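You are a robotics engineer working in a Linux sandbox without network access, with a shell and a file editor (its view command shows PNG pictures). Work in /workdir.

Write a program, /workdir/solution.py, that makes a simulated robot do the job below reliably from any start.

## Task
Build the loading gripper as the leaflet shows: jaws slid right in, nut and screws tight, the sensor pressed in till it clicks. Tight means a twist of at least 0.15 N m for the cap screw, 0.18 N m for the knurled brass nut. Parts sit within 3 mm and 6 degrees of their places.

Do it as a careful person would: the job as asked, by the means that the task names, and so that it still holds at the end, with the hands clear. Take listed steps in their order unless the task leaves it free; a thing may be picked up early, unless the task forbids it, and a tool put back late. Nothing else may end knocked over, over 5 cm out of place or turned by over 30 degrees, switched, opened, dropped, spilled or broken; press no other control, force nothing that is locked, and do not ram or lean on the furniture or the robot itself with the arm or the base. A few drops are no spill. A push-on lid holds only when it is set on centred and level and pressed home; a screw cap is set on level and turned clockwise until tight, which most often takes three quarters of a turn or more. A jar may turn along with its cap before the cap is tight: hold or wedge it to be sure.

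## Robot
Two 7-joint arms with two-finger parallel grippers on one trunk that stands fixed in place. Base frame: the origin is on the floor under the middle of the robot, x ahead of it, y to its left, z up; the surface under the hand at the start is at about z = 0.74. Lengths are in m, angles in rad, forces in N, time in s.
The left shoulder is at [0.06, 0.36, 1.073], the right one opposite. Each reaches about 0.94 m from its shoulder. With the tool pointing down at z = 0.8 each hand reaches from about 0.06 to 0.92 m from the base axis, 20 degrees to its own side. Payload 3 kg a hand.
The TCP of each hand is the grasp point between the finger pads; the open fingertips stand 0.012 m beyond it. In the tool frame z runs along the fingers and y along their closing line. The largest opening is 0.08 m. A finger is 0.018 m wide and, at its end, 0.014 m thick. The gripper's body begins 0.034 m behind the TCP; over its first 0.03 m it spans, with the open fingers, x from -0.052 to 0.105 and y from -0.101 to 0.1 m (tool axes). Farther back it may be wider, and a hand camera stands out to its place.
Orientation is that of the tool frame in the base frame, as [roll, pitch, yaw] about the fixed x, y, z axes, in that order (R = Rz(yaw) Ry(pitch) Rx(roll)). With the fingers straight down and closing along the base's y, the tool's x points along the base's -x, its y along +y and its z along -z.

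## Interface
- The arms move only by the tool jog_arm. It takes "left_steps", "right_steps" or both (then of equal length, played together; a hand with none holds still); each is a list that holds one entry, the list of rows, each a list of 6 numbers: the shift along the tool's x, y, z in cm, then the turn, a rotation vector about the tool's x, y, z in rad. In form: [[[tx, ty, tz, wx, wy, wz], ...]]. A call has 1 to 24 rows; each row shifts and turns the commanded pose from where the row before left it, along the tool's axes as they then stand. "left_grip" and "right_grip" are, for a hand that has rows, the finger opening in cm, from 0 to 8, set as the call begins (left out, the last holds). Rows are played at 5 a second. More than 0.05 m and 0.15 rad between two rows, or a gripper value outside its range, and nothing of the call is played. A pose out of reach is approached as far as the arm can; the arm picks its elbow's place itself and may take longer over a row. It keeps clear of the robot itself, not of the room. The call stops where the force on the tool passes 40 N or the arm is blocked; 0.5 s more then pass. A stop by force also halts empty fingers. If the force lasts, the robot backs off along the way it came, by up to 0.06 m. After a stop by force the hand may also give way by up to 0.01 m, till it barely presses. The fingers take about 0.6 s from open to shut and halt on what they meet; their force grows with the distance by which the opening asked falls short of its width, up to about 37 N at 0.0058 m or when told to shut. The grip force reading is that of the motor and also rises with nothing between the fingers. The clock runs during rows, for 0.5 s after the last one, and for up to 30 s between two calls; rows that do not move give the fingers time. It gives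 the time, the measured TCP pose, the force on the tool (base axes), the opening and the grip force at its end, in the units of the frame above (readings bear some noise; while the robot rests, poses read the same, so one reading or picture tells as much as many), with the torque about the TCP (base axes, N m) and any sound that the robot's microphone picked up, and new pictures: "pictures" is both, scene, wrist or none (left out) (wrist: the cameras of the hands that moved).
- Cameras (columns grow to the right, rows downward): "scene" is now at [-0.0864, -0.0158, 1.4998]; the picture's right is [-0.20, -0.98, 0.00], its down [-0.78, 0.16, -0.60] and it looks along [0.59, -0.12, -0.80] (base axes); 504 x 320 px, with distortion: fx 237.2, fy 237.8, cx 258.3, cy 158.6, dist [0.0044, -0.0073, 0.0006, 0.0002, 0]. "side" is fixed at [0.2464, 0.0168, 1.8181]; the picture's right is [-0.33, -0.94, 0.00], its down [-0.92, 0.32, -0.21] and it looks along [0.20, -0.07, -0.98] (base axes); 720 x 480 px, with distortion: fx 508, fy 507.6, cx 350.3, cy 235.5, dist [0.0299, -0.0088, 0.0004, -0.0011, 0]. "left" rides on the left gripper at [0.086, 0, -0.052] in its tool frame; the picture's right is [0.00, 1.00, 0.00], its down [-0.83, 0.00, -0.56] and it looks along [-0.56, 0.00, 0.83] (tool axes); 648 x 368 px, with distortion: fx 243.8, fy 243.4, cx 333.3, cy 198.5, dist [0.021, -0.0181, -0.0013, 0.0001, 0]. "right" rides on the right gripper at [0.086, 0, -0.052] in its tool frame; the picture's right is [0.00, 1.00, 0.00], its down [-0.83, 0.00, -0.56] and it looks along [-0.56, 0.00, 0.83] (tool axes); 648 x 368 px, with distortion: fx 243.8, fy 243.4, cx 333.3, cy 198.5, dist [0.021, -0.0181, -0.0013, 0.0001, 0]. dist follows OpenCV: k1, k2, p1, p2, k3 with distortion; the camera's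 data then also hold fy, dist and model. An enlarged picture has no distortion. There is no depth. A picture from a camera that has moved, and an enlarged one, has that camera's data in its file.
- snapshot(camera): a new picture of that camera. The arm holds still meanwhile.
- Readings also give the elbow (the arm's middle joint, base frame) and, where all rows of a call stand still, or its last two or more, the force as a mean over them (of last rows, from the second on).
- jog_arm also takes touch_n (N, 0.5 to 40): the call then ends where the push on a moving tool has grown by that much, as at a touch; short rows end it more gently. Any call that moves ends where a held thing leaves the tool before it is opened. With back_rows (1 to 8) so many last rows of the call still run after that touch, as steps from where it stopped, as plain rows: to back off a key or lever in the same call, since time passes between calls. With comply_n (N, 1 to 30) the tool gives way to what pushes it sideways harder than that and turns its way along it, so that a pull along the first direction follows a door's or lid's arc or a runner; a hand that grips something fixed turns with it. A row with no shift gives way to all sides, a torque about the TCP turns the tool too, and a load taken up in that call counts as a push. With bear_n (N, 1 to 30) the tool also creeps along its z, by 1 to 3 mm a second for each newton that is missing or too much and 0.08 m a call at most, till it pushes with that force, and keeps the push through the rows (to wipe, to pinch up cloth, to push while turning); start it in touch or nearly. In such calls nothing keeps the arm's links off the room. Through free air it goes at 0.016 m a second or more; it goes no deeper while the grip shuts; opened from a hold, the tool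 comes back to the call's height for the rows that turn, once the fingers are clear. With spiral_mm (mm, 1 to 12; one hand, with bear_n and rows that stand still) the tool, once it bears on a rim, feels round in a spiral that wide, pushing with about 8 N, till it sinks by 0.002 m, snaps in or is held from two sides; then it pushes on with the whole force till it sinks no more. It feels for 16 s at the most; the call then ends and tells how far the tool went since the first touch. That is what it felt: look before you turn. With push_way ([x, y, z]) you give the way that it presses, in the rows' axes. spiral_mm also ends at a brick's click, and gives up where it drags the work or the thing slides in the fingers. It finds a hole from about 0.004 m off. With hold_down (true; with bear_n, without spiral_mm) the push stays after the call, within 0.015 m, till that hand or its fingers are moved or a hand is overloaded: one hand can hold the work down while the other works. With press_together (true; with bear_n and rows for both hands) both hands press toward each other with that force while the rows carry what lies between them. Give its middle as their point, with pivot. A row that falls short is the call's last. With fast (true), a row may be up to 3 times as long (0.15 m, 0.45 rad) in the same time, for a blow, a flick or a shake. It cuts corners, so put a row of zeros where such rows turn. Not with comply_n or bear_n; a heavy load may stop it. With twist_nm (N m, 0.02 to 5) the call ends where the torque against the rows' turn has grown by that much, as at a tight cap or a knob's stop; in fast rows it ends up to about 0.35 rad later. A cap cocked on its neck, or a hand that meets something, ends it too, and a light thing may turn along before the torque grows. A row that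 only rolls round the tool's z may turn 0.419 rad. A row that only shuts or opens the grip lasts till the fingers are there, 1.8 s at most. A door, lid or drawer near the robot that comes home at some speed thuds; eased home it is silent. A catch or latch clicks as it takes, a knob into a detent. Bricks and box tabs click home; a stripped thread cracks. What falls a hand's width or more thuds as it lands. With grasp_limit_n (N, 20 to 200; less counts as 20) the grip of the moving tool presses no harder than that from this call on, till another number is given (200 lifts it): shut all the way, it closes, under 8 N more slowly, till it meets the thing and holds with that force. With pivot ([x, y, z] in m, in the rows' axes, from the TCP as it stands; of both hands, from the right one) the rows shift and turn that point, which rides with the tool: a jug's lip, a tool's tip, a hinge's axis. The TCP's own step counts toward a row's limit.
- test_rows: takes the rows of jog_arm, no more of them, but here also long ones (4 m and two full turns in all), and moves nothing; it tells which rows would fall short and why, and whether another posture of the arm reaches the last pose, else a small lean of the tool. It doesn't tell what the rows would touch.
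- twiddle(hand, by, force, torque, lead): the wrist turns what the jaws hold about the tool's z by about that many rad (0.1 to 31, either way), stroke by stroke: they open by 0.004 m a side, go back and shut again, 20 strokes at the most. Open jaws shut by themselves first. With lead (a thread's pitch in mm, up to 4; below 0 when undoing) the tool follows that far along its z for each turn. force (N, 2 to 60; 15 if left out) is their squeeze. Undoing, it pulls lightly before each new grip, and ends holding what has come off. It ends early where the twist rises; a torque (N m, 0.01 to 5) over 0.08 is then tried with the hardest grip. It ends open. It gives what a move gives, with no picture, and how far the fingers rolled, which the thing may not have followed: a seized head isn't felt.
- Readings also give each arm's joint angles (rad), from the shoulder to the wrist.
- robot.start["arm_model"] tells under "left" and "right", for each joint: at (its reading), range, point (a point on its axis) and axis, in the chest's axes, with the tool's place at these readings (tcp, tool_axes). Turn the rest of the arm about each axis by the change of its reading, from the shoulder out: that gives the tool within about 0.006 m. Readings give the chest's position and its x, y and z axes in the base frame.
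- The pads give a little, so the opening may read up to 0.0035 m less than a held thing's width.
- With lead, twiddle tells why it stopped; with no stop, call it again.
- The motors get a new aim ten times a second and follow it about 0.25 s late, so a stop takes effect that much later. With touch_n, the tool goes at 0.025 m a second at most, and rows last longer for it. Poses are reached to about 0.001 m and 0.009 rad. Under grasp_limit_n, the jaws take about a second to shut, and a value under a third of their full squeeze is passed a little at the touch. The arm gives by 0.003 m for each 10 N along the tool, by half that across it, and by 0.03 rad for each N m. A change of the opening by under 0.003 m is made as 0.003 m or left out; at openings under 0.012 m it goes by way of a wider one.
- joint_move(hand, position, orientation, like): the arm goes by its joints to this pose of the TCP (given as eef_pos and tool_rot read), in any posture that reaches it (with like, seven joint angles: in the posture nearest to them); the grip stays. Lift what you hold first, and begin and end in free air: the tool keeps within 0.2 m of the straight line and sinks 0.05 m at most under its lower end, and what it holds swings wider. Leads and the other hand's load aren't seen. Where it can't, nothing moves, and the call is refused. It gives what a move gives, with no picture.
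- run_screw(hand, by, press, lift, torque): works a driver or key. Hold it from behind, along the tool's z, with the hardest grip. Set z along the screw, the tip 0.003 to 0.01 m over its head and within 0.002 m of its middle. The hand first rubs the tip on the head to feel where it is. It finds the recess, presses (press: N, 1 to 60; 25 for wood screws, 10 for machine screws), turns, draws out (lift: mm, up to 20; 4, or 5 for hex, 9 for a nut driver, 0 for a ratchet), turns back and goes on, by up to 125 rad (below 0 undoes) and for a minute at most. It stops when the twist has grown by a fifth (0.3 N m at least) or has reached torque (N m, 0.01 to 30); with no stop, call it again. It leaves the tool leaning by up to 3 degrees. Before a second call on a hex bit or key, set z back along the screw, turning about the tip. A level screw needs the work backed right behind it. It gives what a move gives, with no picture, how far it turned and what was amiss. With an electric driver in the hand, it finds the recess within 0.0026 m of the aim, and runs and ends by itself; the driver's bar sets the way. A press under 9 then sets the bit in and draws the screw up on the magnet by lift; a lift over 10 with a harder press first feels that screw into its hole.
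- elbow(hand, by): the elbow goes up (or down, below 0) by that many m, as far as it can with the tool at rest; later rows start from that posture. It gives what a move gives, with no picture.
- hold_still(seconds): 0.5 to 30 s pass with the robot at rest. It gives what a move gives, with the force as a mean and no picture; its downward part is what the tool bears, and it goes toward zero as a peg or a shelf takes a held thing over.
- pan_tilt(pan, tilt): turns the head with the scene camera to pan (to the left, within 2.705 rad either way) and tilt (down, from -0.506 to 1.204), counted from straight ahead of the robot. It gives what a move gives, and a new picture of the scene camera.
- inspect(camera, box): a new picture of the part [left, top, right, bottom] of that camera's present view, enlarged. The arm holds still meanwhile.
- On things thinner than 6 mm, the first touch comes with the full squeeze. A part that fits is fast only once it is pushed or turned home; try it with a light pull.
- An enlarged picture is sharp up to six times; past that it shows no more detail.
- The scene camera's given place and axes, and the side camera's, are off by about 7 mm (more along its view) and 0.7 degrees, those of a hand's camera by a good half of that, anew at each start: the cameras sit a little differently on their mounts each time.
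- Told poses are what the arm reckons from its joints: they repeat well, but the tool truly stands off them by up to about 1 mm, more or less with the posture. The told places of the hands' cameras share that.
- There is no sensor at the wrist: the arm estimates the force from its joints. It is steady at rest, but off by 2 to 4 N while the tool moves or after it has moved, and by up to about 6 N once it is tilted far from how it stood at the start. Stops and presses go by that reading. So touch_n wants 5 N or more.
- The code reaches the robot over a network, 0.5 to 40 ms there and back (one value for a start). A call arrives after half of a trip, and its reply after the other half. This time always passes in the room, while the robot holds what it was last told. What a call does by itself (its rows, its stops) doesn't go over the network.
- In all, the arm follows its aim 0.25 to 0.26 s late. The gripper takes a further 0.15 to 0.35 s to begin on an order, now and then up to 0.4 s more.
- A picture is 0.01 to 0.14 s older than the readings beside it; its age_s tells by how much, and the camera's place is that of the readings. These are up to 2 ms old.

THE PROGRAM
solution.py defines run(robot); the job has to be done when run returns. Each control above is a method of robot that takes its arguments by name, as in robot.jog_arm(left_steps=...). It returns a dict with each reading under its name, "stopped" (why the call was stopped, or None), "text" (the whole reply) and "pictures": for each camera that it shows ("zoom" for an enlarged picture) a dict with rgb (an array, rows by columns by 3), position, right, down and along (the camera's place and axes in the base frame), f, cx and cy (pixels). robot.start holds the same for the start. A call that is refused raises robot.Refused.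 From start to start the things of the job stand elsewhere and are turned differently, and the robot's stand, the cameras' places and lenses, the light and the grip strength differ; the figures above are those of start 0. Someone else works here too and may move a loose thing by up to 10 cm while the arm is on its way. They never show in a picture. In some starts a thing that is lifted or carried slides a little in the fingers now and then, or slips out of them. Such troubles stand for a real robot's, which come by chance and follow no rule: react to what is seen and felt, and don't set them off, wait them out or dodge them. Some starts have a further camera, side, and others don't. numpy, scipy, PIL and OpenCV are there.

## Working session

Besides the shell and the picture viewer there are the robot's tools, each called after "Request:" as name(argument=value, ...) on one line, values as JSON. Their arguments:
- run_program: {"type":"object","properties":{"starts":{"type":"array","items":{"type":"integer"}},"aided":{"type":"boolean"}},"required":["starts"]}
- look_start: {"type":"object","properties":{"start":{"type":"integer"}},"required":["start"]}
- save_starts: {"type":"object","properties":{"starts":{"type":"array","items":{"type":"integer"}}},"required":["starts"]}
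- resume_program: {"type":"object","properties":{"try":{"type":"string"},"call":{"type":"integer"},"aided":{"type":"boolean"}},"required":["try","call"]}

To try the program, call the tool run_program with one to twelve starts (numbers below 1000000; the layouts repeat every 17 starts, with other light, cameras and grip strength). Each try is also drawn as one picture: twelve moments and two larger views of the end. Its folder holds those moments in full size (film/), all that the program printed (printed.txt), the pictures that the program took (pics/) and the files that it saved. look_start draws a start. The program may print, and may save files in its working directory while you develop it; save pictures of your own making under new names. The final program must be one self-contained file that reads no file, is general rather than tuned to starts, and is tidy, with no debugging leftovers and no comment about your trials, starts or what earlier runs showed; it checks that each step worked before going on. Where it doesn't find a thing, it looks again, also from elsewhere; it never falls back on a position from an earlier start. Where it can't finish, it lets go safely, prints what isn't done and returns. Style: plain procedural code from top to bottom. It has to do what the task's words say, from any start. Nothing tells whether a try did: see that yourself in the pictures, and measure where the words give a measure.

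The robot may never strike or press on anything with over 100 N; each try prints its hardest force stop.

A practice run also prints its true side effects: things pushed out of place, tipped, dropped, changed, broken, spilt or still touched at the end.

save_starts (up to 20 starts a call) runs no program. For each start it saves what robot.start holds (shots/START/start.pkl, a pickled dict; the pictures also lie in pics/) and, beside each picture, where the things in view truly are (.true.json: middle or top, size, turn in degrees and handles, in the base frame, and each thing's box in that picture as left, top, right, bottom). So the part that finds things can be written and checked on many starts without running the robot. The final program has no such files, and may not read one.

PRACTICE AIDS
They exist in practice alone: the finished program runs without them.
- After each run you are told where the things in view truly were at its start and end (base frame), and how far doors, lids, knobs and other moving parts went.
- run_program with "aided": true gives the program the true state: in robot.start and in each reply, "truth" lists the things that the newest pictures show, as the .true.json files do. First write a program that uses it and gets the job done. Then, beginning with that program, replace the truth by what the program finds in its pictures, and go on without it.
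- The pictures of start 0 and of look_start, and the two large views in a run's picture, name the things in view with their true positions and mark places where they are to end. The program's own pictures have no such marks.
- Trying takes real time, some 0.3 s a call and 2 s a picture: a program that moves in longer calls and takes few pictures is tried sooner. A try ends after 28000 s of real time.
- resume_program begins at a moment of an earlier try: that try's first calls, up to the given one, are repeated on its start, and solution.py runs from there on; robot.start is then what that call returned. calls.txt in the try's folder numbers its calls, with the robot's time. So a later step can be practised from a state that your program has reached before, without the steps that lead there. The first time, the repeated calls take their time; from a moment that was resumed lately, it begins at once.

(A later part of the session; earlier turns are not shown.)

```bash
cd /workdir; cat src/30* src/35*
```

```text
# ---------------------------------------------------------------- fitting a shape to a picture

def project(view, points):
    local = apply(inv(view['camera']), points)
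    return local[..., :2] / np.maximum(local[..., 2:], 1e-3) * view['f'] + view['centre']


def sight(view, pixels, height):
    """Where the rays through these pixels meet the level plane at this height."""
    pixels = np.asarray(pixels, float)
    rays = np.concatenate([(pixels - view['centre']) / view['f'], np.ones(pixels.shape[:-1] + (1,))], -1)
    rays = rays @ view['camera'][:3, :3].T
    eye = view['camera'][:3, 3]
    return eye + rays * (height - eye[2]) / np.minimum(rays[..., 2:], -1e-3)


def hidden(points, eye, shape, grow):
    """Which points the shape, grown by that much, hides from the eye (all in the shape's axes)."""
    out = np.zeros(len(points), bool)
    rays = eye - points
    aside = np.linalg.norm(np.cross(shape['middle'] - points, unit(rays)), axis=1)
    near = np.flatnonzero(aside < shape['radius'] + abs(grow))
    for solid in shape['solids'] if len(near) else ():
        normals, offsets = solid['planes'][:, :3], solid['planes'][:, 3] - grow
        outside = points[near] @ normals.T + offsets
        slope = rays[near] @ normals.T
        cross = -outside / np.where(np.abs(slope) < 1e-12, 1e-12, slope)
        enter = np.where(slope < 0, cross, 0).max(1)
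        leave = np.where(slope >= 0, cross, 1).min(1)
        out[near[np.maximum(enter, 0) < np.minimum(leave, 1)]] = True
    return out


def seen_edges(view, shape, pose, others=(), thin=None):
    """Points and tangents, in the shape's axes, of the edges and outlines that this view shows."""
    eye = apply(inv(pose), view['camera'][:3, 3])
    edges = [shape['edges']]
    centre, axis, radius, taper = np.split(shape['rounds'], [3, 6, 7], axis=1)
    height = np.sum((eye - centre) * axis, axis=1, keepdims=True)
    facing = eye - centre - height * axis
    cosine = (radius - taper * height) / (np.linalg.norm(facing, axis=1, keepdims=True) + 1e-9)
    for side in (-1, 1):
        out = cosine * unit(facing) + side * np.sqrt(np.maximum(1 - cosine ** 2, 0)) * np.cross(axis, unit(facing))
        edges.append(np.c_[centre + radius * out, unit(axis - taper * out)][np.abs(cosine[:, 0]) < 0.97])
    edges = np.vstack(edges)
    edges = edges[::max(1, len(edges) // (2 * thin))] if thin else edges
    world = apply(pose, edges[:, :3])
    pixels = project(view, world)
    keep = (pixels > 4).all(1) & (pixels < np.array(view['rgb'].shape[1::-1]) - 5).all(1)
    keep &= np.abs(np.sum(unit(eye - edges[:, :3]) * edges[:, 3:], axis=1)) < 0.97
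    keep[keep] = ~hidden(edges[keep, :3], eye, shape, -0.12 * MM)
    for other, at in others:
        back = inv(at)
        keep[keep] = ~hidden(apply(back, world[keep]), apply(back, view['camera'][:3, 3]), other, 0.4 * MM)
    return edges[keep, :3], edges[keep, 3:]


def find_edges(view, pose, points, tangents, reach):
    """For each edge point its pixel, its normal, and the offsets and strengths of the picture's edges near it."""
    pixels = project(view, apply(pose, points))
    along = unit(project(view, apply(pose, points + 1e-4 * tangents)) - pixels)
    normals = along[:, ::-1] * [1, -1]
    steps = np.arange(-int(reach) - 2, int(reach) + 3)
    profile = 0
    for side in (-1.5, 0, 1.5):
        at = ((pixels + side * along)[:, None] + steps[:, None] * normals[:, None]).astype(np.float32)
        profile = profile + cv2.remap(view['smooth'], at, None, cv2.INTER_LINEAR, borderMode=cv2.BORDER_REPLICATE) / 3
    slope = np.linalg.norm(profile[:, 2:] - profile[:, :-2], axis=2) / 2
    left, middle, right = slope[:, :-2], slope[:, 1:-1], slope[:, 2:]
    peaks = np.where((middle > left) & (middle >= right) & (middle > view['noise']), middle, 0)
    offsets = steps[2:-2] + 0.5 * (left - right) / np.minimum(left - 2 * middle + right, -1e-6)
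    best = np.argsort(-peaks, axis=1)[:, :4]
    return pixels, normals, np.take_along_axis(offsets, best, 1), np.take_along_axis(peaks, best, 1) / view['noise']


def choose_edges(misses, strengths, spread):
    """Picks a picture edge for each point: its miss in pixels and a weight."""
    weights = np.minimum(strengths / 4, 1) * (1 + 0.15 * np.log(np.maximum(strengths, 1)))
    weights = weights * np.exp(-0.5 * np.minimum((misses / spread) ** 2, 60))
    pick = weights.argmax(1)[:, None]
    return np.take_along_axis(misses, pick, 1)[:, 0], np.take_along_axis(weights, pick, 1)[:, 0]


def fit_pose(view, shape, pose, sigmas, others=(), reach=3 * MM, axes=None):
    """Moves the pose till the shape's edges lie on the picture's.

    sigmas say how far it may shift and turn along the given axes (its own if left out).
    Returns the pose and the share of the shape's edges that were found."""
    axes = squared(pose if axes is None else axes)
    held, change, sigmas = squared(inv(axes) @ pose), np.zeros(6), np.array(sigmas, float)
    scale = view['f'] / np.linalg.norm(view['camera'][:3, 3] - apply(pose, shape['middle']))
    width, share = max(reach * scale, 3.0), 0.0
    while True:
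        points, tangents = seen_edges(view, shape, pose, others)
        if len(points) < 12:
            return pose, 0.0
        pixels, normals, offsets, strengths = find_edges(view, pose, points, tangents, width)
        last = width <= 3.0
        for spread in (1.3, 1.0, 1.0) if last else np.geomspace(width / 1.5, max(width / 4, 1.3), 4):
            now = np.sum((project(view, apply(pose, points)) - pixels) * normals, axis=1)
            misses, weights = choose_edges(offsets - now[:, None], strengths, spread)
            slopes = np.array([np.sum((project(view, apply(axes @ nudge(change + d) @ held, points)) - pixels) * normals,
                                      axis=1) - now for d in np.eye(6) * 1e-5]).T / 1e-5 * sigmas
            trust = weights / (4 * spread ** 2)
            change += sigmas * np.linalg.solve(slopes.T @ (slopes * trust[:, None]) + np.eye(6),
                                               slopes.T @ (misses * trust) - change / sigmas)
            pose = axes @ nudge(change) @ held
            share = np.mean((np.abs(misses) < 1.5) & (weights > 0.1))
        if last:
            return pose, share
        width = max(width / 2.2, 3.0)


def make_view(picture):
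    camera = np.eye(4)
    camera[:3] = np.c_[picture['right'], picture['down'], picture['along'], picture['position']]
    smooth = cv2.GaussianBlur(np.float32(255 * (picture['rgb'] / 255) ** 0.8), (0, 0), 0.8)
    grain = np.median(np.linalg.norm(smooth[:, 2:] - smooth[:, :-2], axis=2)) / 2
    return {'rgb': picture['rgb'], 'smooth': smooth, 'noise': max(1.0, 1.6 * grain),
            'camera': squared(camera), 'f': picture['f'], 'centre': np.array([picture['cx'], picture['cy']])}


# ---------------------------------------------------------------- finding things in a picture

# Hue (degrees) and strength of each colour, counted from the table's wood, and its lightness.
COLOURS = {'table': (0, 360, 0, 0.07, -1.0, 9), 'red': (-18, 60, 0.25, 9, -9, 9), 'orange': (-55, -25, 0.38, 9, -9, 9),
           'bronze': (-170, -30, 0.14, 9, -9, 9), 'brass': (-170, -62, 0.12, 9, -9, 9), 'wood': (-55, 30, 0.06, 0.35, -9, 9),
           'green': (165, 205, 0.3, 9, -9, 9), 'blue': (105, 145, 0.62, 9, -9, 9), 'slate': (105, 140, 0.34, 0.62, -9, 9),
           'steel': (100, 140, 0.13, 0.38, -0.9, 9), 'paper': (95, 145, 0.12, 0.36, -0.1, 9), 'black': (0, 360, 0, 0.45, -9, -0.75)}
WARMTHS = np.arange(0.24, 0.8, 0.02)
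# For each kind of thing: how many there are, the colour that gives it away, and the turn that leaves it the same.
KINDS = {'chuck': (1, 'slate', 120), 'rack': (1, 'wood', 360), 'stand with key': (1, 'orange', 180), 'key': (0, 'orange', 360),
         'finger': (3, 'red', 360), 'buffer': (1, 'blue', 0), 'sensor': (1, 'green', 0), 'ring': (1, 'bronze', 0),
         'nut': (1, 'bronze', 0), 'star': (1, 'steel', 120), 'stand': (0, 'steel', 90), 'jaw': (3, 'steel', 360),
         'screw': (3, 'black', 0)}
# The faces on which each kind can lie, as directions in its own axes; the usual one comes first.
FACES = {'chuck': [-Z], 'rack': [-Z], 'stand with key': [-Z], 'stand': [-Z], 'key': [(0, 1, -0.061)],
         'finger': [-Z, Y, -Y, -X, (0.7, 0, 0.71)], 'buffer': [-Z, X], 'ring': [-Z, X], 'nut': [-Z, X], 'star': [-Z, Z],
         'jaw': [-Z, (0, 1, 0.18), (0, -1, 0.18), X, (-0.15, 0, 1)],
         'sensor': [(1, 0, 0.077), (1, 0, -0.183), Z], 'screw': [(1, 0, -0.166), Z]}


def resting(kind, face):
    """The thing's pose when it lies on that face with its middle over the origin."""
    face, shape = unit(np.array(face, float)), SHAPES[kind]
    axis = np.cross(face, -Z)
    pose = turn((unit(axis) if axis.any() else X) * np.arccos(-face[2]))
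    middle = apply(pose, shape['middle'])
    return shift(-middle[0], -middle[1], -apply(pose, shape['corners'])[:, 2].min()) @ pose


def colour_masks(view):
    """Which pixels have each of the colours, taking the warmest broad tone in the picture for the table's."""
    if 'masks' not in view:
        logs = np.log(cv2.GaussianBlur(np.float32(view['rgb']), (0, 0), 0.9) + 6)
        tones = np.dstack([logs[..., 0] - logs[..., 1], logs[..., 2] - logs[..., 1], logs[..., 1]])
        bare = tones[~silhouette(view, solids_of(state['things'])) & (tones[..., 2] > 3.8)][::7]
        warmth = bare[:, 0] - bare[:, 1]
        counts = np.array([np.sum(np.abs(warmth - w) < 0.04) for w in WARMTHS])
        broad = (counts > 0.012 * logs[..., 0].size) & (counts >= np.maximum(np.roll(counts, 1), np.roll(counts, -1)))
        if broad.any():
            state['wood'][view['hand']] = np.median(bare[np.abs(warmth - WARMTHS[broad][-1]) < 0.06], 0)
        red, blue, light = np.float32(tones - state['wood'].get(view['hand'], [0.17, -0.26, 4.8])).transpose(2, 0, 1)
        strength, hue = cv2.cartToPolar(red.copy(), blue.copy(), angleInDegrees=True)
        view['masks'] = {name: ((hue - h0) % 360 <= h1 - h0) & (s0 <= strength) & (strength < s1) & (l0 < light) & (light < l1)
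                         for name, (h0, h1, s0, s1, l0, l1) in COLOURS.items()}
    return view['masks']


def solids_of(things):
    return [(SHAPES[thing['kind']], thing['pose']) for thing in things]


def scale_at(view, point):
    """Pixels to a metre."""
    return view['f'] / np.linalg.norm(view['camera'][:3, 3] - point)


def look_up(image, pixels, outside=0):
    u, v = np.moveaxis(np.rint(pixels).astype(int), -1, 0)
    inside = (u >= 0) & (v >= 0) & (u < image.shape[1]) & (v < image.shape[0])
    return np.where(inside, image[np.where(inside, v, 0), np.where(inside, u, 0)], outside)


def silhouette(view, things, grow=0.0):
    mask = np.zeros(view['rgb'].shape[:2], np.uint8)
    for shape, pose in things:
        for solid in shape['solids']:
            outline = cv2.convexHull(np.int32(np.clip(project(view, apply(pose, solid['points'])), -9000, 9000)))
            cv2.fillConvexPoly(mask, outline, 1)
            cv2.polylines(mask, [outline], True, 1, 1 + int(2 * grow * scale_at(view, pose[:3, 3])))
    return mask > 0


def colour_share(view, shape, pose, also=(), moves=np.zeros((1, 3))):
    """The share of the shape that has its right colours, for each of these shifts."""
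    masks, total = colour_masks(view), 0
    for colour, points in shape['filling'].items():
        pixels = project(view, apply(pose, points) + moves[:, None])
        total = total + np.any([look_up(masks[name], pixels) for name in (colour, *also)], axis=0).sum(1)
    return total / sum(len(points) for points in shape['filling'].values())


def edge_share(view, shape, pose, others=(), slack=0.25 * MM):
    """How well the picture's edges lie on the shape's, from 0 to 1."""
    points, tangents = seen_edges(view, shape, pose, others)
    if len(points) < 12:
        return 0.0
    spread = max(0.9, slack * scale_at(view, pose[:3, 3]))
    offsets, strengths = find_edges(view, pose, points, tangents, 2 * spread + 1)[2:]
    return np.mean((np.minimum(strengths / 3, 1) * np.exp(-0.5 * (offsets / spread) ** 2)).max(1))


def shown_share(view, shape, pose, others=()):
    """The share of the shape that is in the picture and not behind or inside the others."""
    points = apply(pose, np.vstack(list(shape['filling'].values())))
    pixels = project(view, points)
    shown = (pixels > 3).all(1) & (pixels < np.array(view['rgb'].shape[1::-1]) - 4).all(1)
    for other, at in others:
        shown[shown] = ~hidden(apply(inv(at), points[shown]), apply(inv(at), view['camera'][:3, 3]), other, 0.5 * MM)
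    return shown.mean()


def likeness(view, shape, pose, others=()):
    """How well the shape at that pose accounts for the picture, from 0 to 1."""
    masks, shown = colour_masks(view), shown_share(view, shape, pose, others)
    rim = silhouette(view, [(shape, pose)], 4 * MM) & ~silhouette(view, [(shape, pose), *others], 2 * MM)
    spill = np.sum(masks[next(iter(shape['filling']))] & rim) / max(rim.sum(), 1)
    colours = min(1, colour_share(view, shape, pose)[0] / 0.7 / max(shown, 0.5))
    return edge_share(view, shape, pose, others) * np.sqrt(colours) * np.clip(1.15 - spill, 0, 1) * min(1, 0.1 + shown)


def overlap(a, b):
    """The share of thing a that lies inside thing b."""
    points = apply(inv(b['pose']) @ a['pose'], np.vstack(list(SHAPES[a['kind']]['filling'].values())))
    return np.mean(np.any([(points @ solid['planes'][:, :3].T + solid['planes'][:, 3]).max(1) < 1 * MM
                           for solid in SHAPES[b['kind']]['solids']], axis=0))


def middle_of(thing):
    return apply(thing['pose'], SHAPES[thing['kind']]['middle'])


def edge_maps(view, blur):
    """The strength of the picture's edges across each of eight directions, spread by that many pixels."""
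    blur = int(round(blur))
    if ('edges', blur) not in view:
        dx, dy = (cv2.Sobel(view['smooth'], cv2.CV_32F, *order) / 8 for order in ((1, 0), (0, 1)))
        xx, xy, yy = (dx * dx).sum(2), (dx * dy).sum(2), (dy * dy).sum(2)
        strength = np.clip(np.sqrt(xx + yy) / view['noise'] / 6 - 0.2, 0, 1)
        double = np.arctan2(2 * xy, xx - yy)
        maps = [strength * np.maximum(np.cos(double - k * np.pi / 4), 0) ** 2 for k in range(8)]
        view['edges', blur] = np.stack([cv2.blur(cv2.dilate(np.float32(m), np.ones((blur, blur))), (3, 3)) for m in maps])
    return view['edges', blur]


def scan(view, shape, pose, reach, plane=(X, Y), others=(), coloured=True):
    """Slides the shape in a plane, up to reach (m), over the picture's edges. Returns the best score and pose."""
    step = max(1.5 * MM if coloured else 0.7 * MM, reach / 14)
    line = np.arange(-int(reach / step), int(reach / step) + 1) * step
    moves = np.stack(np.meshgrid(line, line), -1).reshape(-1, 2) @ np.array(plane)
    colours = colour_share(view, shape, pose, moves=moves) if coloured else np.zeros(len(moves))
    moves, colours = moves[colours >= 0.5 * colours.max()], colours[colours >= 0.5 * colours.max()]
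    points, tangents = seen_edges(view, shape, pose, others, thin=100)
    if len(points) < 12:
        return 0.0, pose
    along = project(view, apply(pose, points + 1e-4 * tangents)) - project(view, apply(pose, points))
    ways = np.rint(np.arctan2(-along[:, 0], along[:, 1]) * 8 / np.pi).astype(int) % 8
    maps = edge_maps(view, max(step * scale_at(view, apply(pose, shape['middle'])), 2))
    pixels = np.rint(project(view, apply(pose, points) + moves[:, None])).astype(int)
    u, v = np.moveaxis(np.clip(pixels, 0, [maps.shape[2] - 1, maps.shape[1] - 1]), -1, 0)
    scores = maps[ways, v, u].mean(1) + 0.4 * colours
    return scores.max(), shift(*moves[scores.argmax()]) @ pose


def best_of(tried, count):
    """The poses of the best few of these (score, pose) pairs that differ from each other."""
    picked, top = [], max(score for score, _ in tried)
    for score, pose in sorted(tried, key=lambda pair: -pair[0]):
        if len(picked) < count and score > 0.8 * top and all(np.linalg.norm(gap(pose, p) * [100, 100, 100, 1, 1, 1]) > 0.4 for p in picked):
            picked.append(pose)
    return picked


def unspun(kind, pose, like):
    """The pose of a round thing, turned about its axis to be nearest the other."""
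    twist = inv(pose) @ like
    return pose if KINDS.get(kind, (0, 0, 1))[2] else pose @ turn(Z * np.arctan2(twist[1, 0] - twist[0, 1], twist[0, 0] + twist[1, 1]))


def settle(view, shape, pose, others=(), reach=3 * MM):
    """Fits a thing that lies on a level face."""
    axes = shift(*apply(pose, shape['middle']))
    return fit_pose(view, shape, pose, [8 * MM, 8 * MM, 0.4 * MM, 0.003, 0.003, 0.3], others, reach, axes)[0]


def match(view, kind, pixel, faces, others=(), ground=None):
    """The pose of a thing of this kind that best explains the picture round that pixel, and its likeness."""
    shape, tried = SHAPES[kind], []
    ground = state['table'] if ground is None else ground
    for face in faces:
        rest = resting(kind, face)
        point = sight(view, pixel, ground + apply(rest, shape['filling'].get(KINDS[kind][1], shape['corners']))[:, 2].mean())
        period = KINDS[kind][2] if abs(rest[2, 2]) > 0.999 else 360
        for yaw in np.arange(0, max(period, 1), min(15, 0.4 / shape['radius'])):
            pose = shift(point[0], point[1], ground) @ turn(Z * yaw * DEG) @ rest
            tried.append(scan(view, shape, pose, 0.8 * shape['radius']))
    poses = [settle(view, shape, settle(view, shape, pose, others, 4 * MM), others, 2 * MM) for pose in best_of(tried, 4)]
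    return max(((likeness(view, shape, pose, others), pose) for pose in poses), key=lambda pair: pair[0], default=(0.0, None))


def spots(view, colour, radius, known):
    """Middles of the patches of that colour that lie on the table and aren't known things, the thickest first."""
    masks = colour_masks(view)
    ground = masks['table'] | masks['wood']
    scale = scale_at(view, sight(view, np.array(ground.shape[::-1]) / 2, state['table']))
    broad = cv2.distanceTransform(np.uint8(~ground), cv2.DIST_L2, 3) > (radius + 25 * MM) * scale
    clear = cv2.distanceTransform(np.uint8(~broad), cv2.DIST_L2, 3) > (radius + 27 * MM) * scale
    mask = np.uint8(masks[colour] & clear & ~silhouette(view, known, 3 * MM))
    depth = cv2.distanceTransform(cv2.morphologyEx(mask, cv2.MORPH_CLOSE, np.ones((3, 3))), cv2.DIST_L2, 3)
    ring = np.c_[np.cos(np.arange(24) * np.pi / 12), np.sin(np.arange(24) * np.pi / 12)]
    for _ in range(40):
        thickness, pixel = cv2.minMaxLoc(depth)[1::2]
        scale = scale_at(view, sight(view, pixel, state['table']))
        if thickness < max(1.4, 0.07 * radius * scale):
            return
        around = np.concatenate([pixel + ring * (radius + more) * scale for more in (6 * MM, 14 * MM)])
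        if look_up(ground, around, 0.4).mean() > 0.3 and not silhouette(view, known, 2 * MM)[pixel[::-1]]:
            yield np.array(pixel, float)
        cv2.circle(depth, pixel, int(max(0.9 * radius * scale, 2 * thickness)), 0, -1)


def search(view, kinds, known, any_face=False):
    """The things of these kinds that the picture shows, apart from the known ones."""
    found, known = [], list(known)
    for colour in dict.fromkeys(KINDS[kind][1] for kind in KINDS if kind in kinds):
        rivals = [kind for kind in missing() if KINDS[kind][1] == colour]
        for pixel in spots(view, colour, max(SHAPES[kind]['radius'] for kind in rivals), known):
            tries = [(*match(view, kind, pixel, FACES[kind][:None if any_face else 1], known), kind) for kind in rivals]
            score, pose, kind = max(tries, key=lambda one: one[0])
            if score > 0.45:
                found.append({'kind': kind, 'pose': pose, 'score': score, 'at': 'table'})
                known.append((SHAPES[kind], pose))
    return found


def rack_seats(kind, rack):
    """The poses of a screw or the sensor standing in the rack."""
    holes, depth = {'screw': (SCREW_HOLES, 17), 'sensor': ((SENSOR_HOLE,), 20)}[kind]
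    return [rack @ shift(x * MM, 0, (RACK_TOP - depth) * MM) for x in holes]


def search_rack(view, rack, known):
    """The screws and the sensor that stand in the rack."""
    found = []
    for kind in ('screw', 'sensor'):
        shape = SHAPES[kind]
        for seat in rack_seats(kind, rack):
            pose = fit_pose(view, shape, seat, [0.5 * MM] * 3 + [0.01, 0.01, 0.001], known, 1.5 * MM)[0]
            masks, top = colour_masks(view), project(view, apply(pose, shape['corners'][shape['corners'][:, 2] > 0.02]))
            top = (4 * top + top.mean(0)) / 5
            score = edge_share(view, shape, pose, known) * (1 - look_up(masks['wood'] | masks['table'], top, 1).mean()) ** 0.5
            if score > 0.4:
                found.append({'kind': kind, 'pose': pose, 'score': score + 0.15, 'at': 'rack'})
    return found


def find_holder(views, chuck):
    """The pose of the sensor's socket, which stands on the plate beside the body."""
    def score(pose):
        return sum(edge_share(view, SHAPES[kind], pose, [(SHAPES['chuck'], chuck)], 2.5 * MM)
                   + colour_share(view, SHAPES[kind], pose, ('slate', 'black', 'steel'))[0]
                   for view in views for kind in ('holder', 'plate'))
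    foot = shift(*chuck[:2, 3], chuck[2, 3] - CHUCK_FLOOR)
    return max((foot @ turn(Z * yaw * DEG) @ shift(HOLDER_OUT) for yaw in range(0, 360, 2)), key=score)


def find_leaflet(views, chuck):
    """The pose of the leaflet, which stands somewhere behind the body."""
    across = np.linspace(-0.2, 0.2, 9)
    card = np.array([(0.5 * z, y, z) for y in across for z in (0.005, 0.02, 0.1)])
    beside = np.array([(-0.012, y, 0) for y in across] + [(0.5 * z, y, z) for y in (-0.223, 0.223) for z in (0.005, 0.04, 0.08)])
    best = (0, None)
    places = np.stack(np.meshgrid(np.arange(0.09, 0.4, 0.008), np.arange(-0.3, 0.3, 0.012), [0]), -1).reshape(-1, 1, 3)
    places = places + [chuck[0, 3], chuck[1, 3], state['table']]
    for yaw in np.arange(-30, 31, 3) * DEG:
        score = 0
        for view in views:
            on, off = (project(view, apply(turn(Z * yaw), points) + places) for points in (card, beside))
            masks = colour_masks(view)
            score = score + (look_up(masks['paper'], on).mean(1) - look_up(masks['table'], on).mean(1)
                             + look_up(masks['table'], off).mean(1) - look_up(masks['paper'], off).mean(1)) \
                * np.minimum(1, 3 * look_up(masks['paper'], on).mean(1))
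        best = max(best, (score.max(), shift(*places[score.argmax(), 0]) @ turn(Z * yaw)), key=lambda pair: pair[0])
    return best[1]
```

```bash
cd /workdir; cat src/40* src/45* src/50*
```

```text
# ---------------------------------------------------------------- the arms

HANDS = ('left', 'right')
SIDE = {'left': 1, 'right': -1}
DOWN = np.diag([-1.0, 1.0, -1.0, 1.0])
STILL = [0.0] * 6
state = {}


class Trouble(Exception):
    """A step went wrong in a way that another go may mend."""


def call(name, **arguments):
    """Every order to the robot goes through here, so that a thing that leaves the fingers is noticed at once."""
    try:
        reply = getattr(state['robot'], name)(**arguments)
    except state['robot'].Refused as refusal:
        raise Trouble(f'the robot refused {name}: {refusal}')
    if 'left_eef_pos' in reply:
        state['now'] = reply
    state['at rest'] = name in ('inspect', 'hold_still')
    for hand in [hand for hand in state['held'] if reading(hand, 'width') < 2.5 * MM]:
        thing, hold = state['held'].pop(hand)
        thing['pose'] = tool(hand) @ hold
        forget(thing)
        raise Trouble(f'the {thing["kind"]} slipped out of the {hand} hand')
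    return reply


def reading(hand, name):
    return np.array(state['now'][f'{hand}_{name}'])


def tool(hand):
    pose = shift(*reading(hand, 'eef_pos'))
    pose[:3, :3] = Rotation.from_euler('xyz', reading(hand, 'tool_rot')).as_matrix()
    return pose


def chain(hand, joints):
    """Tool poses, joint axes and joint places for rows of joint angles."""
    model = state['start']['arm_model'][hand]
    frame = np.tile(np.array(state['start']['chest axes']).T, (len(joints), 1, 1))
    origin = np.tile(state['start']['chest position'], (len(joints), 1))
    axes, places = [], []
    for axis, point, angle in zip(unit(np.array(model['axis'])), np.array(model['point']), (joints - model['at']).T):
        axes.append(frame @ axis)
        places.append(frame @ point + origin)
        skew = np.cross(np.eye(3), axis)
        frame = frame @ (np.eye(3) + np.sin(angle)[:, None, None] * skew + (1 - np.cos(angle))[:, None, None] * (skew @ skew))
        origin = places[-1] - frame @ point
    poses = np.tile(np.eye(4), (len(joints), 1, 1))
    poses[:, :3, :3] = frame @ np.array(model['tool_axes']).T
    poses[:, :3, 3] = frame @ model['tcp'] + origin
    return poses, np.stack(axes, 1), np.stack(places, 1)


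def joint_range(hand):
    low, high = np.array(state['start']['arm_model'][hand]['range']).T
    low[3] = 0.62  # short of the stretched elbow
    return low, high


def postures(hand, poses, seeds=None, rounds=36):
    """Elbow-up joint angles for the poses, and how far each stays from the joints' ends (below 0: out of reach)."""
    low, high = joint_range(hand)
    if seeds is None:
        shoulder = chain(hand, np.zeros((1, 7)))[2][0, 0]
        wrist = poses[:, :3, 3] - 0.2 * poses[:, :3, 2] - shoulder
        bearing = np.arctan2(wrist[:, 1], wrist[:, 0])
        upright = Rotation.from_rotvec(unit(np.cross(poses[:, :3, 2], -Z))
                                       * np.arccos(np.clip(-poses[:, 2, 2], -1, 1))[:, None]).apply(poses[:, :3, 1])
        roll = SIDE[hand] * (np.arctan2(-upright[:, 0], upright[:, 1]) - bearing)
        seeds = np.tile([0, 0.3, 0, 1.9, 0, 0.95, 0], (len(poses), 1))
        seeds[:, 0] = -SIDE[hand] * bearing
        seeds[:, 6] = wrap(roll - (low[6] + high[6]) / 2) + (low[6] + high[6]) / 2
    joints = np.clip(seeds, low, high)
    for i in range(rounds):
        now, axes, places = chain(hand, joints)
        spin = Rotation.from_matrix(poses[:, :3, :3] @ now[:, :3, :3].transpose(0, 2, 1)).as_rotvec()
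        miss = np.c_[poses[:, :3, 3] - now[:, :3, 3], 0.3 * spin]
        slopes = np.concatenate([np.cross(axes, now[:, None, :3, 3] - places), 0.3 * axes], 2)
        inverse = slopes @ np.linalg.inv(slopes.transpose(0, 2, 1) @ slopes + 1e-4 * np.eye(6))
        wish = np.maximum(low + 0.5 - joints, 0) - np.maximum(joints - high + 0.5, 0) - joints * [0, 0, 0.2, 0, 0.04, 0, 0]
        wish = wish[..., None] * (i < rounds - 7)
        step = (inverse @ (miss[..., None] - slopes.transpose(0, 2, 1) @ wish) + wish)[..., 0]
        joints = np.clip(joints + step / np.maximum(1, np.abs(step).max(1, keepdims=True) / 0.35), low, high)
    margin = np.minimum(joints - low, high - joints).min(1)
    return joints, np.where(np.linalg.norm(miss, axis=1) < 1 * MM, margin, -1.0)


def jog(hand, rows, opening=None, **options):
    """Plays rows of (shift in m, turn in rad) until one is stopped, and keeps track of the commanded pose."""
    if opening is not None:
        options[f'{hand}_grip'] = float(np.clip(opening * 100, 0, 8))
    for row in rows:
        state['aim'][hand] = state['aim'][hand] @ nudge(row)
    rows = (np.array(rows, float) * [100, 100, 100, 1, 1, 1]).tolist()
    for i in range(0, len(rows), 24):
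        reply = call('jog_arm', **{f'{hand}_steps': [rows[i:i + 24]]}, **options)
        cut = reply['stopped'] or 'out of reach' in reply['text']
        if cut or 'bear_n' in options or 'comply_n' in options:
            state['aim'][hand] = tool(hand)
        if cut:
            break
    return reply


def rows_to(start, target, speed):
    """Rows along a straight line at about this speed (m/s)."""
    six = gap(start, target)
    n = max(1, int(np.ceil(max(np.linalg.norm(six[:3]) / min(speed / 5, 0.048), np.linalg.norm(six[3:]) / 0.14))))
    return [np.r_[turn(-six[3:] * i / n)[:3, :3] @ six[:3], six[3:]] / n for i in range(n)]


def move(hand, target, speed=0.15, **options):
    return jog(hand, rows_to(state['aim'][hand], target, speed), **options)


def follow(hand, poses, **options):
    """One row to each of the poses."""
    return jog(hand, [gap(a, b) for a, b in zip([state['aim'][hand]] + poses, poses)], **options)


def joint_move(hand, pose, joints):
    angles = Rotation.from_matrix(pose[:3, :3]).as_euler('xyz')
    reply = call('joint_move', hand=hand, position=pose[:3, 3].tolist(), orientation=angles.tolist(), like=joints.tolist())
    if np.linalg.norm(gap(tool(hand), pose)[:3]) > 10 * MM:
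        raise Trouble(f'a move fell short: {reply["stopped"]}')
    state['aim'][hand] = pose


# ---------------------------------------------------------------- the hand cameras

def hand_camera(hand, pose=None):
    """The unenlarged view from this tool pose, without a picture."""
    picture = state['start']['pictures'][hand]
    return {'camera': (tool(hand) if pose is None else pose) @ state['mount'][hand], 'f': picture['f'],
            'centre': np.array([picture['cx'], picture['cy']]), 'size': np.array(picture['rgb'].shape[1::-1])}


def photograph(hand, box):
    if not state['at rest']:
        call('hold_still', seconds=0.5)  # pictures are older than the readings, so the arm has to have settled
    picture = call('inspect', camera=hand, box=[int(round(edge)) for edge in box])['pictures']['zoom']
    view = make_view(picture)
    view.update(hand=hand, tool=tool(hand), opening=float(reading(hand, 'width')), camera=tool(hand) @ state['mount'][hand])
    return view


def zoom_on(hand, points, margin):
    """An enlarged picture that holds these points with a margin (m) round them."""
    whole = hand_camera(hand)
    pixels = project(whole, points)
    pad = margin * whole['f'] / np.linalg.norm(np.mean(points, 0) - whole['camera'][:3, 3])
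    low = np.clip(pixels.min(0) - pad, 0, whole['size'])
    high = np.clip(pixels.max(0) + pad, 0, whole['size'])
    half = whole['size'] / 2 * np.clip(((high - low) / whole['size']).max(), 1 / 6, 1)
    middle = np.clip((low + high) / 2, half, whole['size'] - half)
    return photograph(hand, np.r_[middle - half, middle + half])


def begin(robot):
    state.update(robot=robot, start=robot.start, now=robot.start, table=0.74, things=[], mount={}, aim={}, held={}, wood={},
                 lost=[{'kind': kind, 'near': None} for kind in KINDS for _ in range(KINDS[kind][0])])
    for hand in HANDS:
        state['aim'][hand] = tool(hand)
        state['mount'][hand] = inv(tool(hand)) @ make_view(robot.start['pictures'][hand])['camera']


# ---------------------------------------------------------------- keeping clear of things
# The room is a relief in cells of 1 mm, widened by each of the margins; the hand is a cloud of points.

MARGINS = (1, 3, 6, 14)
RELIEF_CORNER, RELIEF_SIZE = np.array([0.0, -0.9]), (1400, 1800)
HAND_BOXES = [((-22, 22), (-104, 104), (-66, -32)), ((-30, 30), (-104, 104), (-102, -66)), ((-55, -28), (-18, 18), (-84, -44)),
              ((68, 109), (-17, 17), (-84, -46)), ((30, 80), (-17, 17), (-96, -66)), ((-44, 44), (-44, 44), (-200, -102)),
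              ((-25, 25), (44, 92), (-152, -108))]


def finger_boxes(inner, outer):
    """The space that the fingers take between two openings (m), in mm."""
    near, far = inner / 2 / MM, outer / 2 / MM
    return [box for side in (-1, 1) for box in (((-9, 9), sorted((side * near, side * (far + 14.5))), (-6, 12)),
                                                ((-11, 11), sorted((side * (near + 6), side * (far + 27))), (-34, -6)))]


def box_points(boxes, step):
    clouds = []
    for box in boxes:
        grid = np.stack(np.meshgrid(*(np.linspace(a, b, int((b - a) / step) + 2) for a, b in box)), -1).reshape(-1, 3)
        clouds.append(grid[(np.isclose(grid, np.min(box, 1)) | np.isclose(grid, np.max(box, 1))).any(1)] * MM)
    return np.vstack(clouds)


PALM_POINTS = np.vstack([box_points(HAND_BOXES[:5], 10), box_points(HAND_BOXES[5:], 22)])


def hand_solid(view):
    """The hand as a thing that hides others in its own camera's picture."""
    shape = new_shape()
    for box in finger_boxes(view['opening'], view['opening'] + 2 * MM) + HAND_BOXES[:1]:
        add_box(shape, *box, 'black')
    return finish(shape), view['tool']


def relief_patch(thing):
    """The thing's corner cell and its heights over the table in tenths of a mm."""
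    if thing.get('patch', (None,))[0] is not thing['pose']:
        shape, pose = SHAPES[thing['kind']], thing['pose']
        spread = (apply(pose, shape['corners'])[:, :2] - RELIEF_CORNER) / MM
        low, high = np.maximum(spread.min(0).astype(int), 0), np.minimum(spread.max(0).astype(int) + 2, RELIEF_SIZE)
        cells = np.stack(np.meshgrid(*map(np.arange, low, high), indexing='ij'), -1) * MM + RELIEF_CORNER - pose[:2, 3]
        heights = np.zeros(cells.shape[:2])
        for solid in shape['solids']:
            normals = solid['planes'][:, :3] @ pose[:3, :3].T
            rise = np.where(np.abs(normals[:, 2]) < 1e-6, 1e-6, normals[:, 2])
            levels = -(cells @ normals[:, :2].T + solid['planes'][:, 3]) / rise
            top, bottom = levels[..., rise > 0].min(-1), levels[..., rise < 0].max(-1)
            heights = np.maximum(heights, np.where(top >= bottom, top + pose[2, 3] - state['table'], 0))
        thing['patch'] = (pose, low, np.uint16(heights / MM * 10))
    return thing['patch'][1:]


def relief(without=None):
    heights = np.zeros(RELIEF_SIZE, np.uint16)
    for thing in state['things']:
        if thing is not without and thing['at'] != 'hand':
            (i, j), patch = relief_patch(thing)
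            window = heights[i:i + patch.shape[0], j:j + patch.shape[1]]
            np.maximum(window, patch, out=window)
    return [cv2.dilate(heights, cv2.getStructuringElement(cv2.MORPH_ELLIPSE, (2 * m + 1, 2 * m + 1))) for m in MARGINS]


def headroom(reliefs, points):
    """How far the lowest of each row of points stays over each of the reliefs."""
    i, j = np.moveaxis(np.clip(np.rint((points[..., :2] - RELIEF_CORNER) / MM).astype(int), 0, np.array(RELIEF_SIZE) - 1), -1, 0)
    return np.stack([(points[..., 2] - state['table'] - heights[i, j] * (MM / 10)).min(-1) for heights in reliefs], -1)


def carried(poses, points):
    return points @ poses[:, :3, :3].transpose(0, 2, 1) + poses[:, None, :3, 3]


def arm_points(hand, joints):
    """Points round the wrist and under the forearm."""
    places = chain(hand, joints)[2]
    balls = np.stack([places[:, 6], places[:, 5], (2 * places[:, 5] + places[:, 3]) / 3], 1)
    around = 0.07 * unit(np.array([(x, y, z) for x in (-1, 0, 1) for y in (-1, 0, 1) for z in (-1, 0)], float))
    return (balls[:, :, None] + around).reshape(len(joints), -1, 3)


def clear_between(hand, start, end, reliefs):
    """Whether hand, arm and load keep well clear on the way from one posture to another."""
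    joints = np.linspace(start, end, 3 + int(np.abs(end - start).max() / 0.04))
    cloud = [PALM_POINTS, box_points(finger_boxes(0, 0.08), 10)]
    if hand in state['held']:
        thing, hold = state['held'][hand]
        cloud.append(apply(hold, SHAPES[thing['kind']]['corners']))
    points = np.concatenate([carried(chain(hand, joints)[0], np.vstack(cloud)), arm_points(hand, joints)], 1)
    room = headroom(reliefs[-1:], points)[:, 0]
    return room.min() >= min(20 * MM, room[0] - 2 * MM, room[-1] - 2 * MM) and room[len(room) // 2] > 8 * MM


def parking(hand):
    return shift(0.36, 0.47 * SIDE[hand], state['table'] + 0.34) @ DOWN


def travel(hand, pose, joints=None):
    """Takes the hand to a pose in free air, over whatever is in the way. The other hand makes room."""
    other = HANDS[hand == 'left']
    if not np.allclose(pose, parking(hand)) and np.linalg.norm(gap(tool(other), parking(other))[:3]) > 0.05:
        travel(other, parking(other))
    joints, margin = postures(hand, pose[None], None if joints is None else joints[None])
    if margin[0] < 0:
        raise Trouble(f'the {hand} hand cannot reach there')
    reliefs, here, now = relief(), tool(hand), reading(hand, 'joint angles')
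    routes = [[]]
    for height, back in ((0.21, 0), (0.28, 0), (0.35, 0), (0.35, 0.12)):
        first, last = (shift(-back, 0, max(0, state['table'] + height - end[2, 3])) @ end for end in (here, pose))
        routes += [[(first, now)], [(last, joints[0])], [(first, now), (last, joints[0])]]
    for route in sorted(routes, key=len):
        stops = [(stop, *postures(hand, stop[None], seed[None])) for stop, seed in route] + [(pose, joints, margin)]
        path = [now] + [angles[0] for _, angles, _ in stops]
        if all(m[0] >= 0 for _, _, m in stops) and all(clear_between(hand, a, b, reliefs) for a, b in zip(path, path[1:])):
            for stop, angles, _ in stops:
                joint_move(hand, stop, angles[0])
            return
    raise Trouble(f'the {hand} hand has no clear way there')


# ---------------------------------------------------------------- looking round

WIDE = (130, 35, 535, 265)
SURVEY = [('left', 0.66, 0.25, 12), ('left', 0.47, 0.25, 22), ('right', 0.47, -0.25, 22), ('right', 0.66, -0.25, 12),
          ('right', 0.6, 0.0, 18)]
SECOND_SURVEY = [('left', 0.42, 0.05, 24), ('left', 0.7, 0.1, 25), ('left', 0.56, 0.42, 22), ('right', 0.72, -0.1, 25),
                 ('right', 0.56, -0.42, 22), ('right', 0.38, -0.15, 20)]


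def things_of(*kinds, at=None):
    return [thing for thing in state['things'] if thing['kind'] in kinds and at in (None, thing['at'])]


def pose_of(kind):
    return things_of(kind)[0]['pose']


def forget(thing):
    """Notes a thing as lost, with all that stands in it."""
    inside = [other for other in state['things'] if other['at'] == thing['kind']]
    kinds = ['stand with key'] if thing['kind'] == 'stand' and inside else [one['kind'] for one in [thing] + inside]
    state['things'] = [other for other in state['things'] if other is not thing and other['at'] != thing['kind']]
    state['lost'] += [{'kind': kind, 'near': middle_of(thing)} for kind in kinds]


def missing():
    return [kind for kind in KINDS if any(lost['kind'] == kind for lost in state['lost'])]


def screens(view, *without):
    """All that may hide something in this picture, but for the given things."""
    if 'fingers' not in view:
        view['fingers'] = hand_solid(view)
    return [view['fingers']] + [(SHAPES[thing['kind']], where(thing, view)) for thing in state['things']
                                if not any(thing is one for one in without)]


def where(thing, view):
    """The thing's pose; if the picture's hand holds it, as it was when the picture was taken."""
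    held = state['held'].get(view['hand'])
    return view['tool'] @ held[1] if held and held[0] is thing else thing['pose']


def overview(stations):
    views = []
    for hand, x, y, pitch in stations:
        try:
            travel(hand, shift(x, y, state['table'] + 0.37) @ turn(Y * pitch * DEG) @ DOWN)
            views.append(photograph(hand, WIDE))
        except Trouble as trouble:
            print(f'One view is left out: {trouble}.')
            state['aim'] = {hand: tool(hand) for hand in HANDS}
    return views


def calibrate(hand, chuck):
    """Looks at the body from several sides and finds from that how the camera sits on the hand."""
    shape, views = SHAPES['chuck'], []
    facing = np.arctan2(chuck['pose'][1, 3] - 0.36 * SIDE[hand], chuck['pose'][0, 3])
    for yaw, tilt, back, up in ((-75, 0, 0, 0.14), (20, 30, 0.04, 0.2), (30, 0, 0, 0.12), (115, 0, 0, 0.14), (160, -18, 0.05, 0.15)):
        pose = shift(*chuck['pose'][:3, 3]) @ turn(Z * facing) @ shift(-back, 0, up) @ turn(-Z * SIDE[hand] * yaw * DEG) \
            @ turn(Y * tilt * DEG) @ DOWN
        if postures(hand, pose[None])[1][0] > 0.05:
            travel(hand, pose)
            view = zoom_on(hand, apply(chuck['pose'], shape['corners'][shape['corners'][:, 2] >= 0]), 2 * MM)
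            others = screens(view, chuck)
            seen = fit_pose(view, shape, chuck['pose'], [6 * MM] * 3 + [0.015] * 3, others, 9 * MM)[0]
            seen, share = fit_pose(view, shape, seen, [3 * MM] * 3 + [0.01] * 3, others, 2 * MM)
            if share > 0.4:
                views.append((view, inv(view['camera']) @ seen @ shift(z=15 * MM)))
    if len(views) < 3:
        raise Trouble(f'the {hand} hand sees too little of the body')
    mount, body = state['mount'][hand], placed(chuck['pose'], [*chuck['pose'][:2, 3], state['table'] + CHUCK_FLOOR])

    def misses(x):
        return np.concatenate([gap(body @ nudge(x[:6]) @ shift(z=15 * MM), view['tool'] @ mount @ nudge(x[6:]) @ seen)
                               / ([0.2 * MM] * 3 + [0.002] * 3) for view, seen in views]
                              + [x / [20 * MM, 20 * MM, 0.7 * MM, 0.004, 0.004, 0.05, 4 * MM, 4 * MM, 4 * MM, 0.01, 0.01, 0.01]])
    x = least_squares(misses, np.zeros(12), loss='soft_l1', x_scale=1e-3).x
    note('calibrate', hand, x / MM, misses(x)[:-12].reshape(-1, 6).std(0), len(views))
    state['mount'][hand], chuck['pose'] = mount @ nudge(x[6:]), body @ nudge(x[:6])
    return [view for view, _ in views]


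def adopt(finds):
    """Takes the best of these finds for things, as long as one of their kind is lost."""
    for find in sorted(finds, key=lambda find: -find['score']):
        near = np.linalg.norm((middle_of(find) - pose_of('chuck')[:3, 3])[:2]) < 0.7
        apart = all(overlap(find, thing) < 0.15 or find['at'] == thing['kind'] for thing in state['things'] if thing['at'] != 'hand')
        if near and apart and find['kind'] in missing():
            note('found', find['kind'], middle_of(find), round(heading(find['pose']) / DEG), round(find['score'], 2))
            state['lost'].pop([lost['kind'] for lost in state['lost']].index(find['kind']))
            state['things'].append(find)
            if find['kind'] == 'stand with key':
                find['kind'], state['key at first'] = 'stand', raised(find['pose'], KEY_SEAT * MM)
                state['things'].append({'kind': 'key', 'pose': state['key at first'], 'at': 'stand'})


def take_stock(views, any_face=False):
    """Finds the things that are missing, the bigger and plainer kinds first."""
    for kinds in (['rack', 'stand with key', 'key', 'finger'], ['buffer', 'ring', 'nut', 'star', 'stand'], ['sensor', 'jaw'], ['screw']):
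        kinds, finds = [kind for kind in kinds if kind in missing()], []
        for view in views if kinds else ():
            finds += [find for find in search(view, kinds, screens(view), any_face) if find['kind'] in kinds]
            for rack in things_of('rack') if {'sensor', 'screw'} & set(kinds) else ():
                finds += [find for find in search_rack(view, rack['pose'], screens(view)) if find['kind'] in kinds]
        adopt(finds)


def stations_round(point):
    """Places from which to see what lies round this point."""
    x, y = np.clip(point[:2], (0.36, -0.55), (0.78, 0.55))
    near, far = HANDS if y > 0 else HANDS[::-1]
    return [(near, x, y, 20), (far if abs(y) < 0.2 else near, x - 0.05, y - 0.12 * SIDE[near], 20), (near, x - 0.08, y + 0.1 * SIDE[near], 10)]


def look_again(thoroughly):
    """Looks for the lost things where they last were and, if asked, everywhere else."""
    stations = [station for lost in state['lost'] if lost['near'] is not None for station in stations_round(lost['near'])]
    for lost in state['lost']:
        lost['near'] = None
    for station in stations + (SECOND_SURVEY + SURVEY) * thoroughly:
        if state['lost']:
            views = overview([station])
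            take_stock(views, any_face=True)
            keep(f'look{state["calls"]}', views)


def survey():
    """Finds the body, calibrates the cameras on it, and finds everything else."""
    views, finds = [], []
    for stations in (SURVEY, SECOND_SURVEY):
        if not finds:
            views += overview(stations)
            finds = [find for view in views for find in search(view, ['chuck'], [])]
    if not finds:
        raise Trouble('the body is nowhere to be seen')
    chuck = dict(max(finds, key=lambda find: find['score']), at='fixed')
    leaflet = {'kind': 'leaflet', 'pose': find_leaflet(views, chuck['pose']), 'at': 'fixed'}
    state['things'] = [chuck, leaflet]
    close = calibrate('right', chuck) + calibrate('left', chuck)
    for view in views + close:
        view['camera'] = view['tool'] @ state['mount'][view['hand']]
    holder = find_holder(views[-1:] + close, chuck['pose'])
    state['things'] += [{'kind': kind, 'pose': holder, 'at': 'fixed'} for kind in ('holder', 'plate')]
    state['lost'] = [lost for lost in state['lost'] if lost['kind'] != 'chuck']
    keep('survey', (views, close))
    take_stock(views)
    take_stock(views, any_face=True)
    look_again(thoroughly=True)
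```

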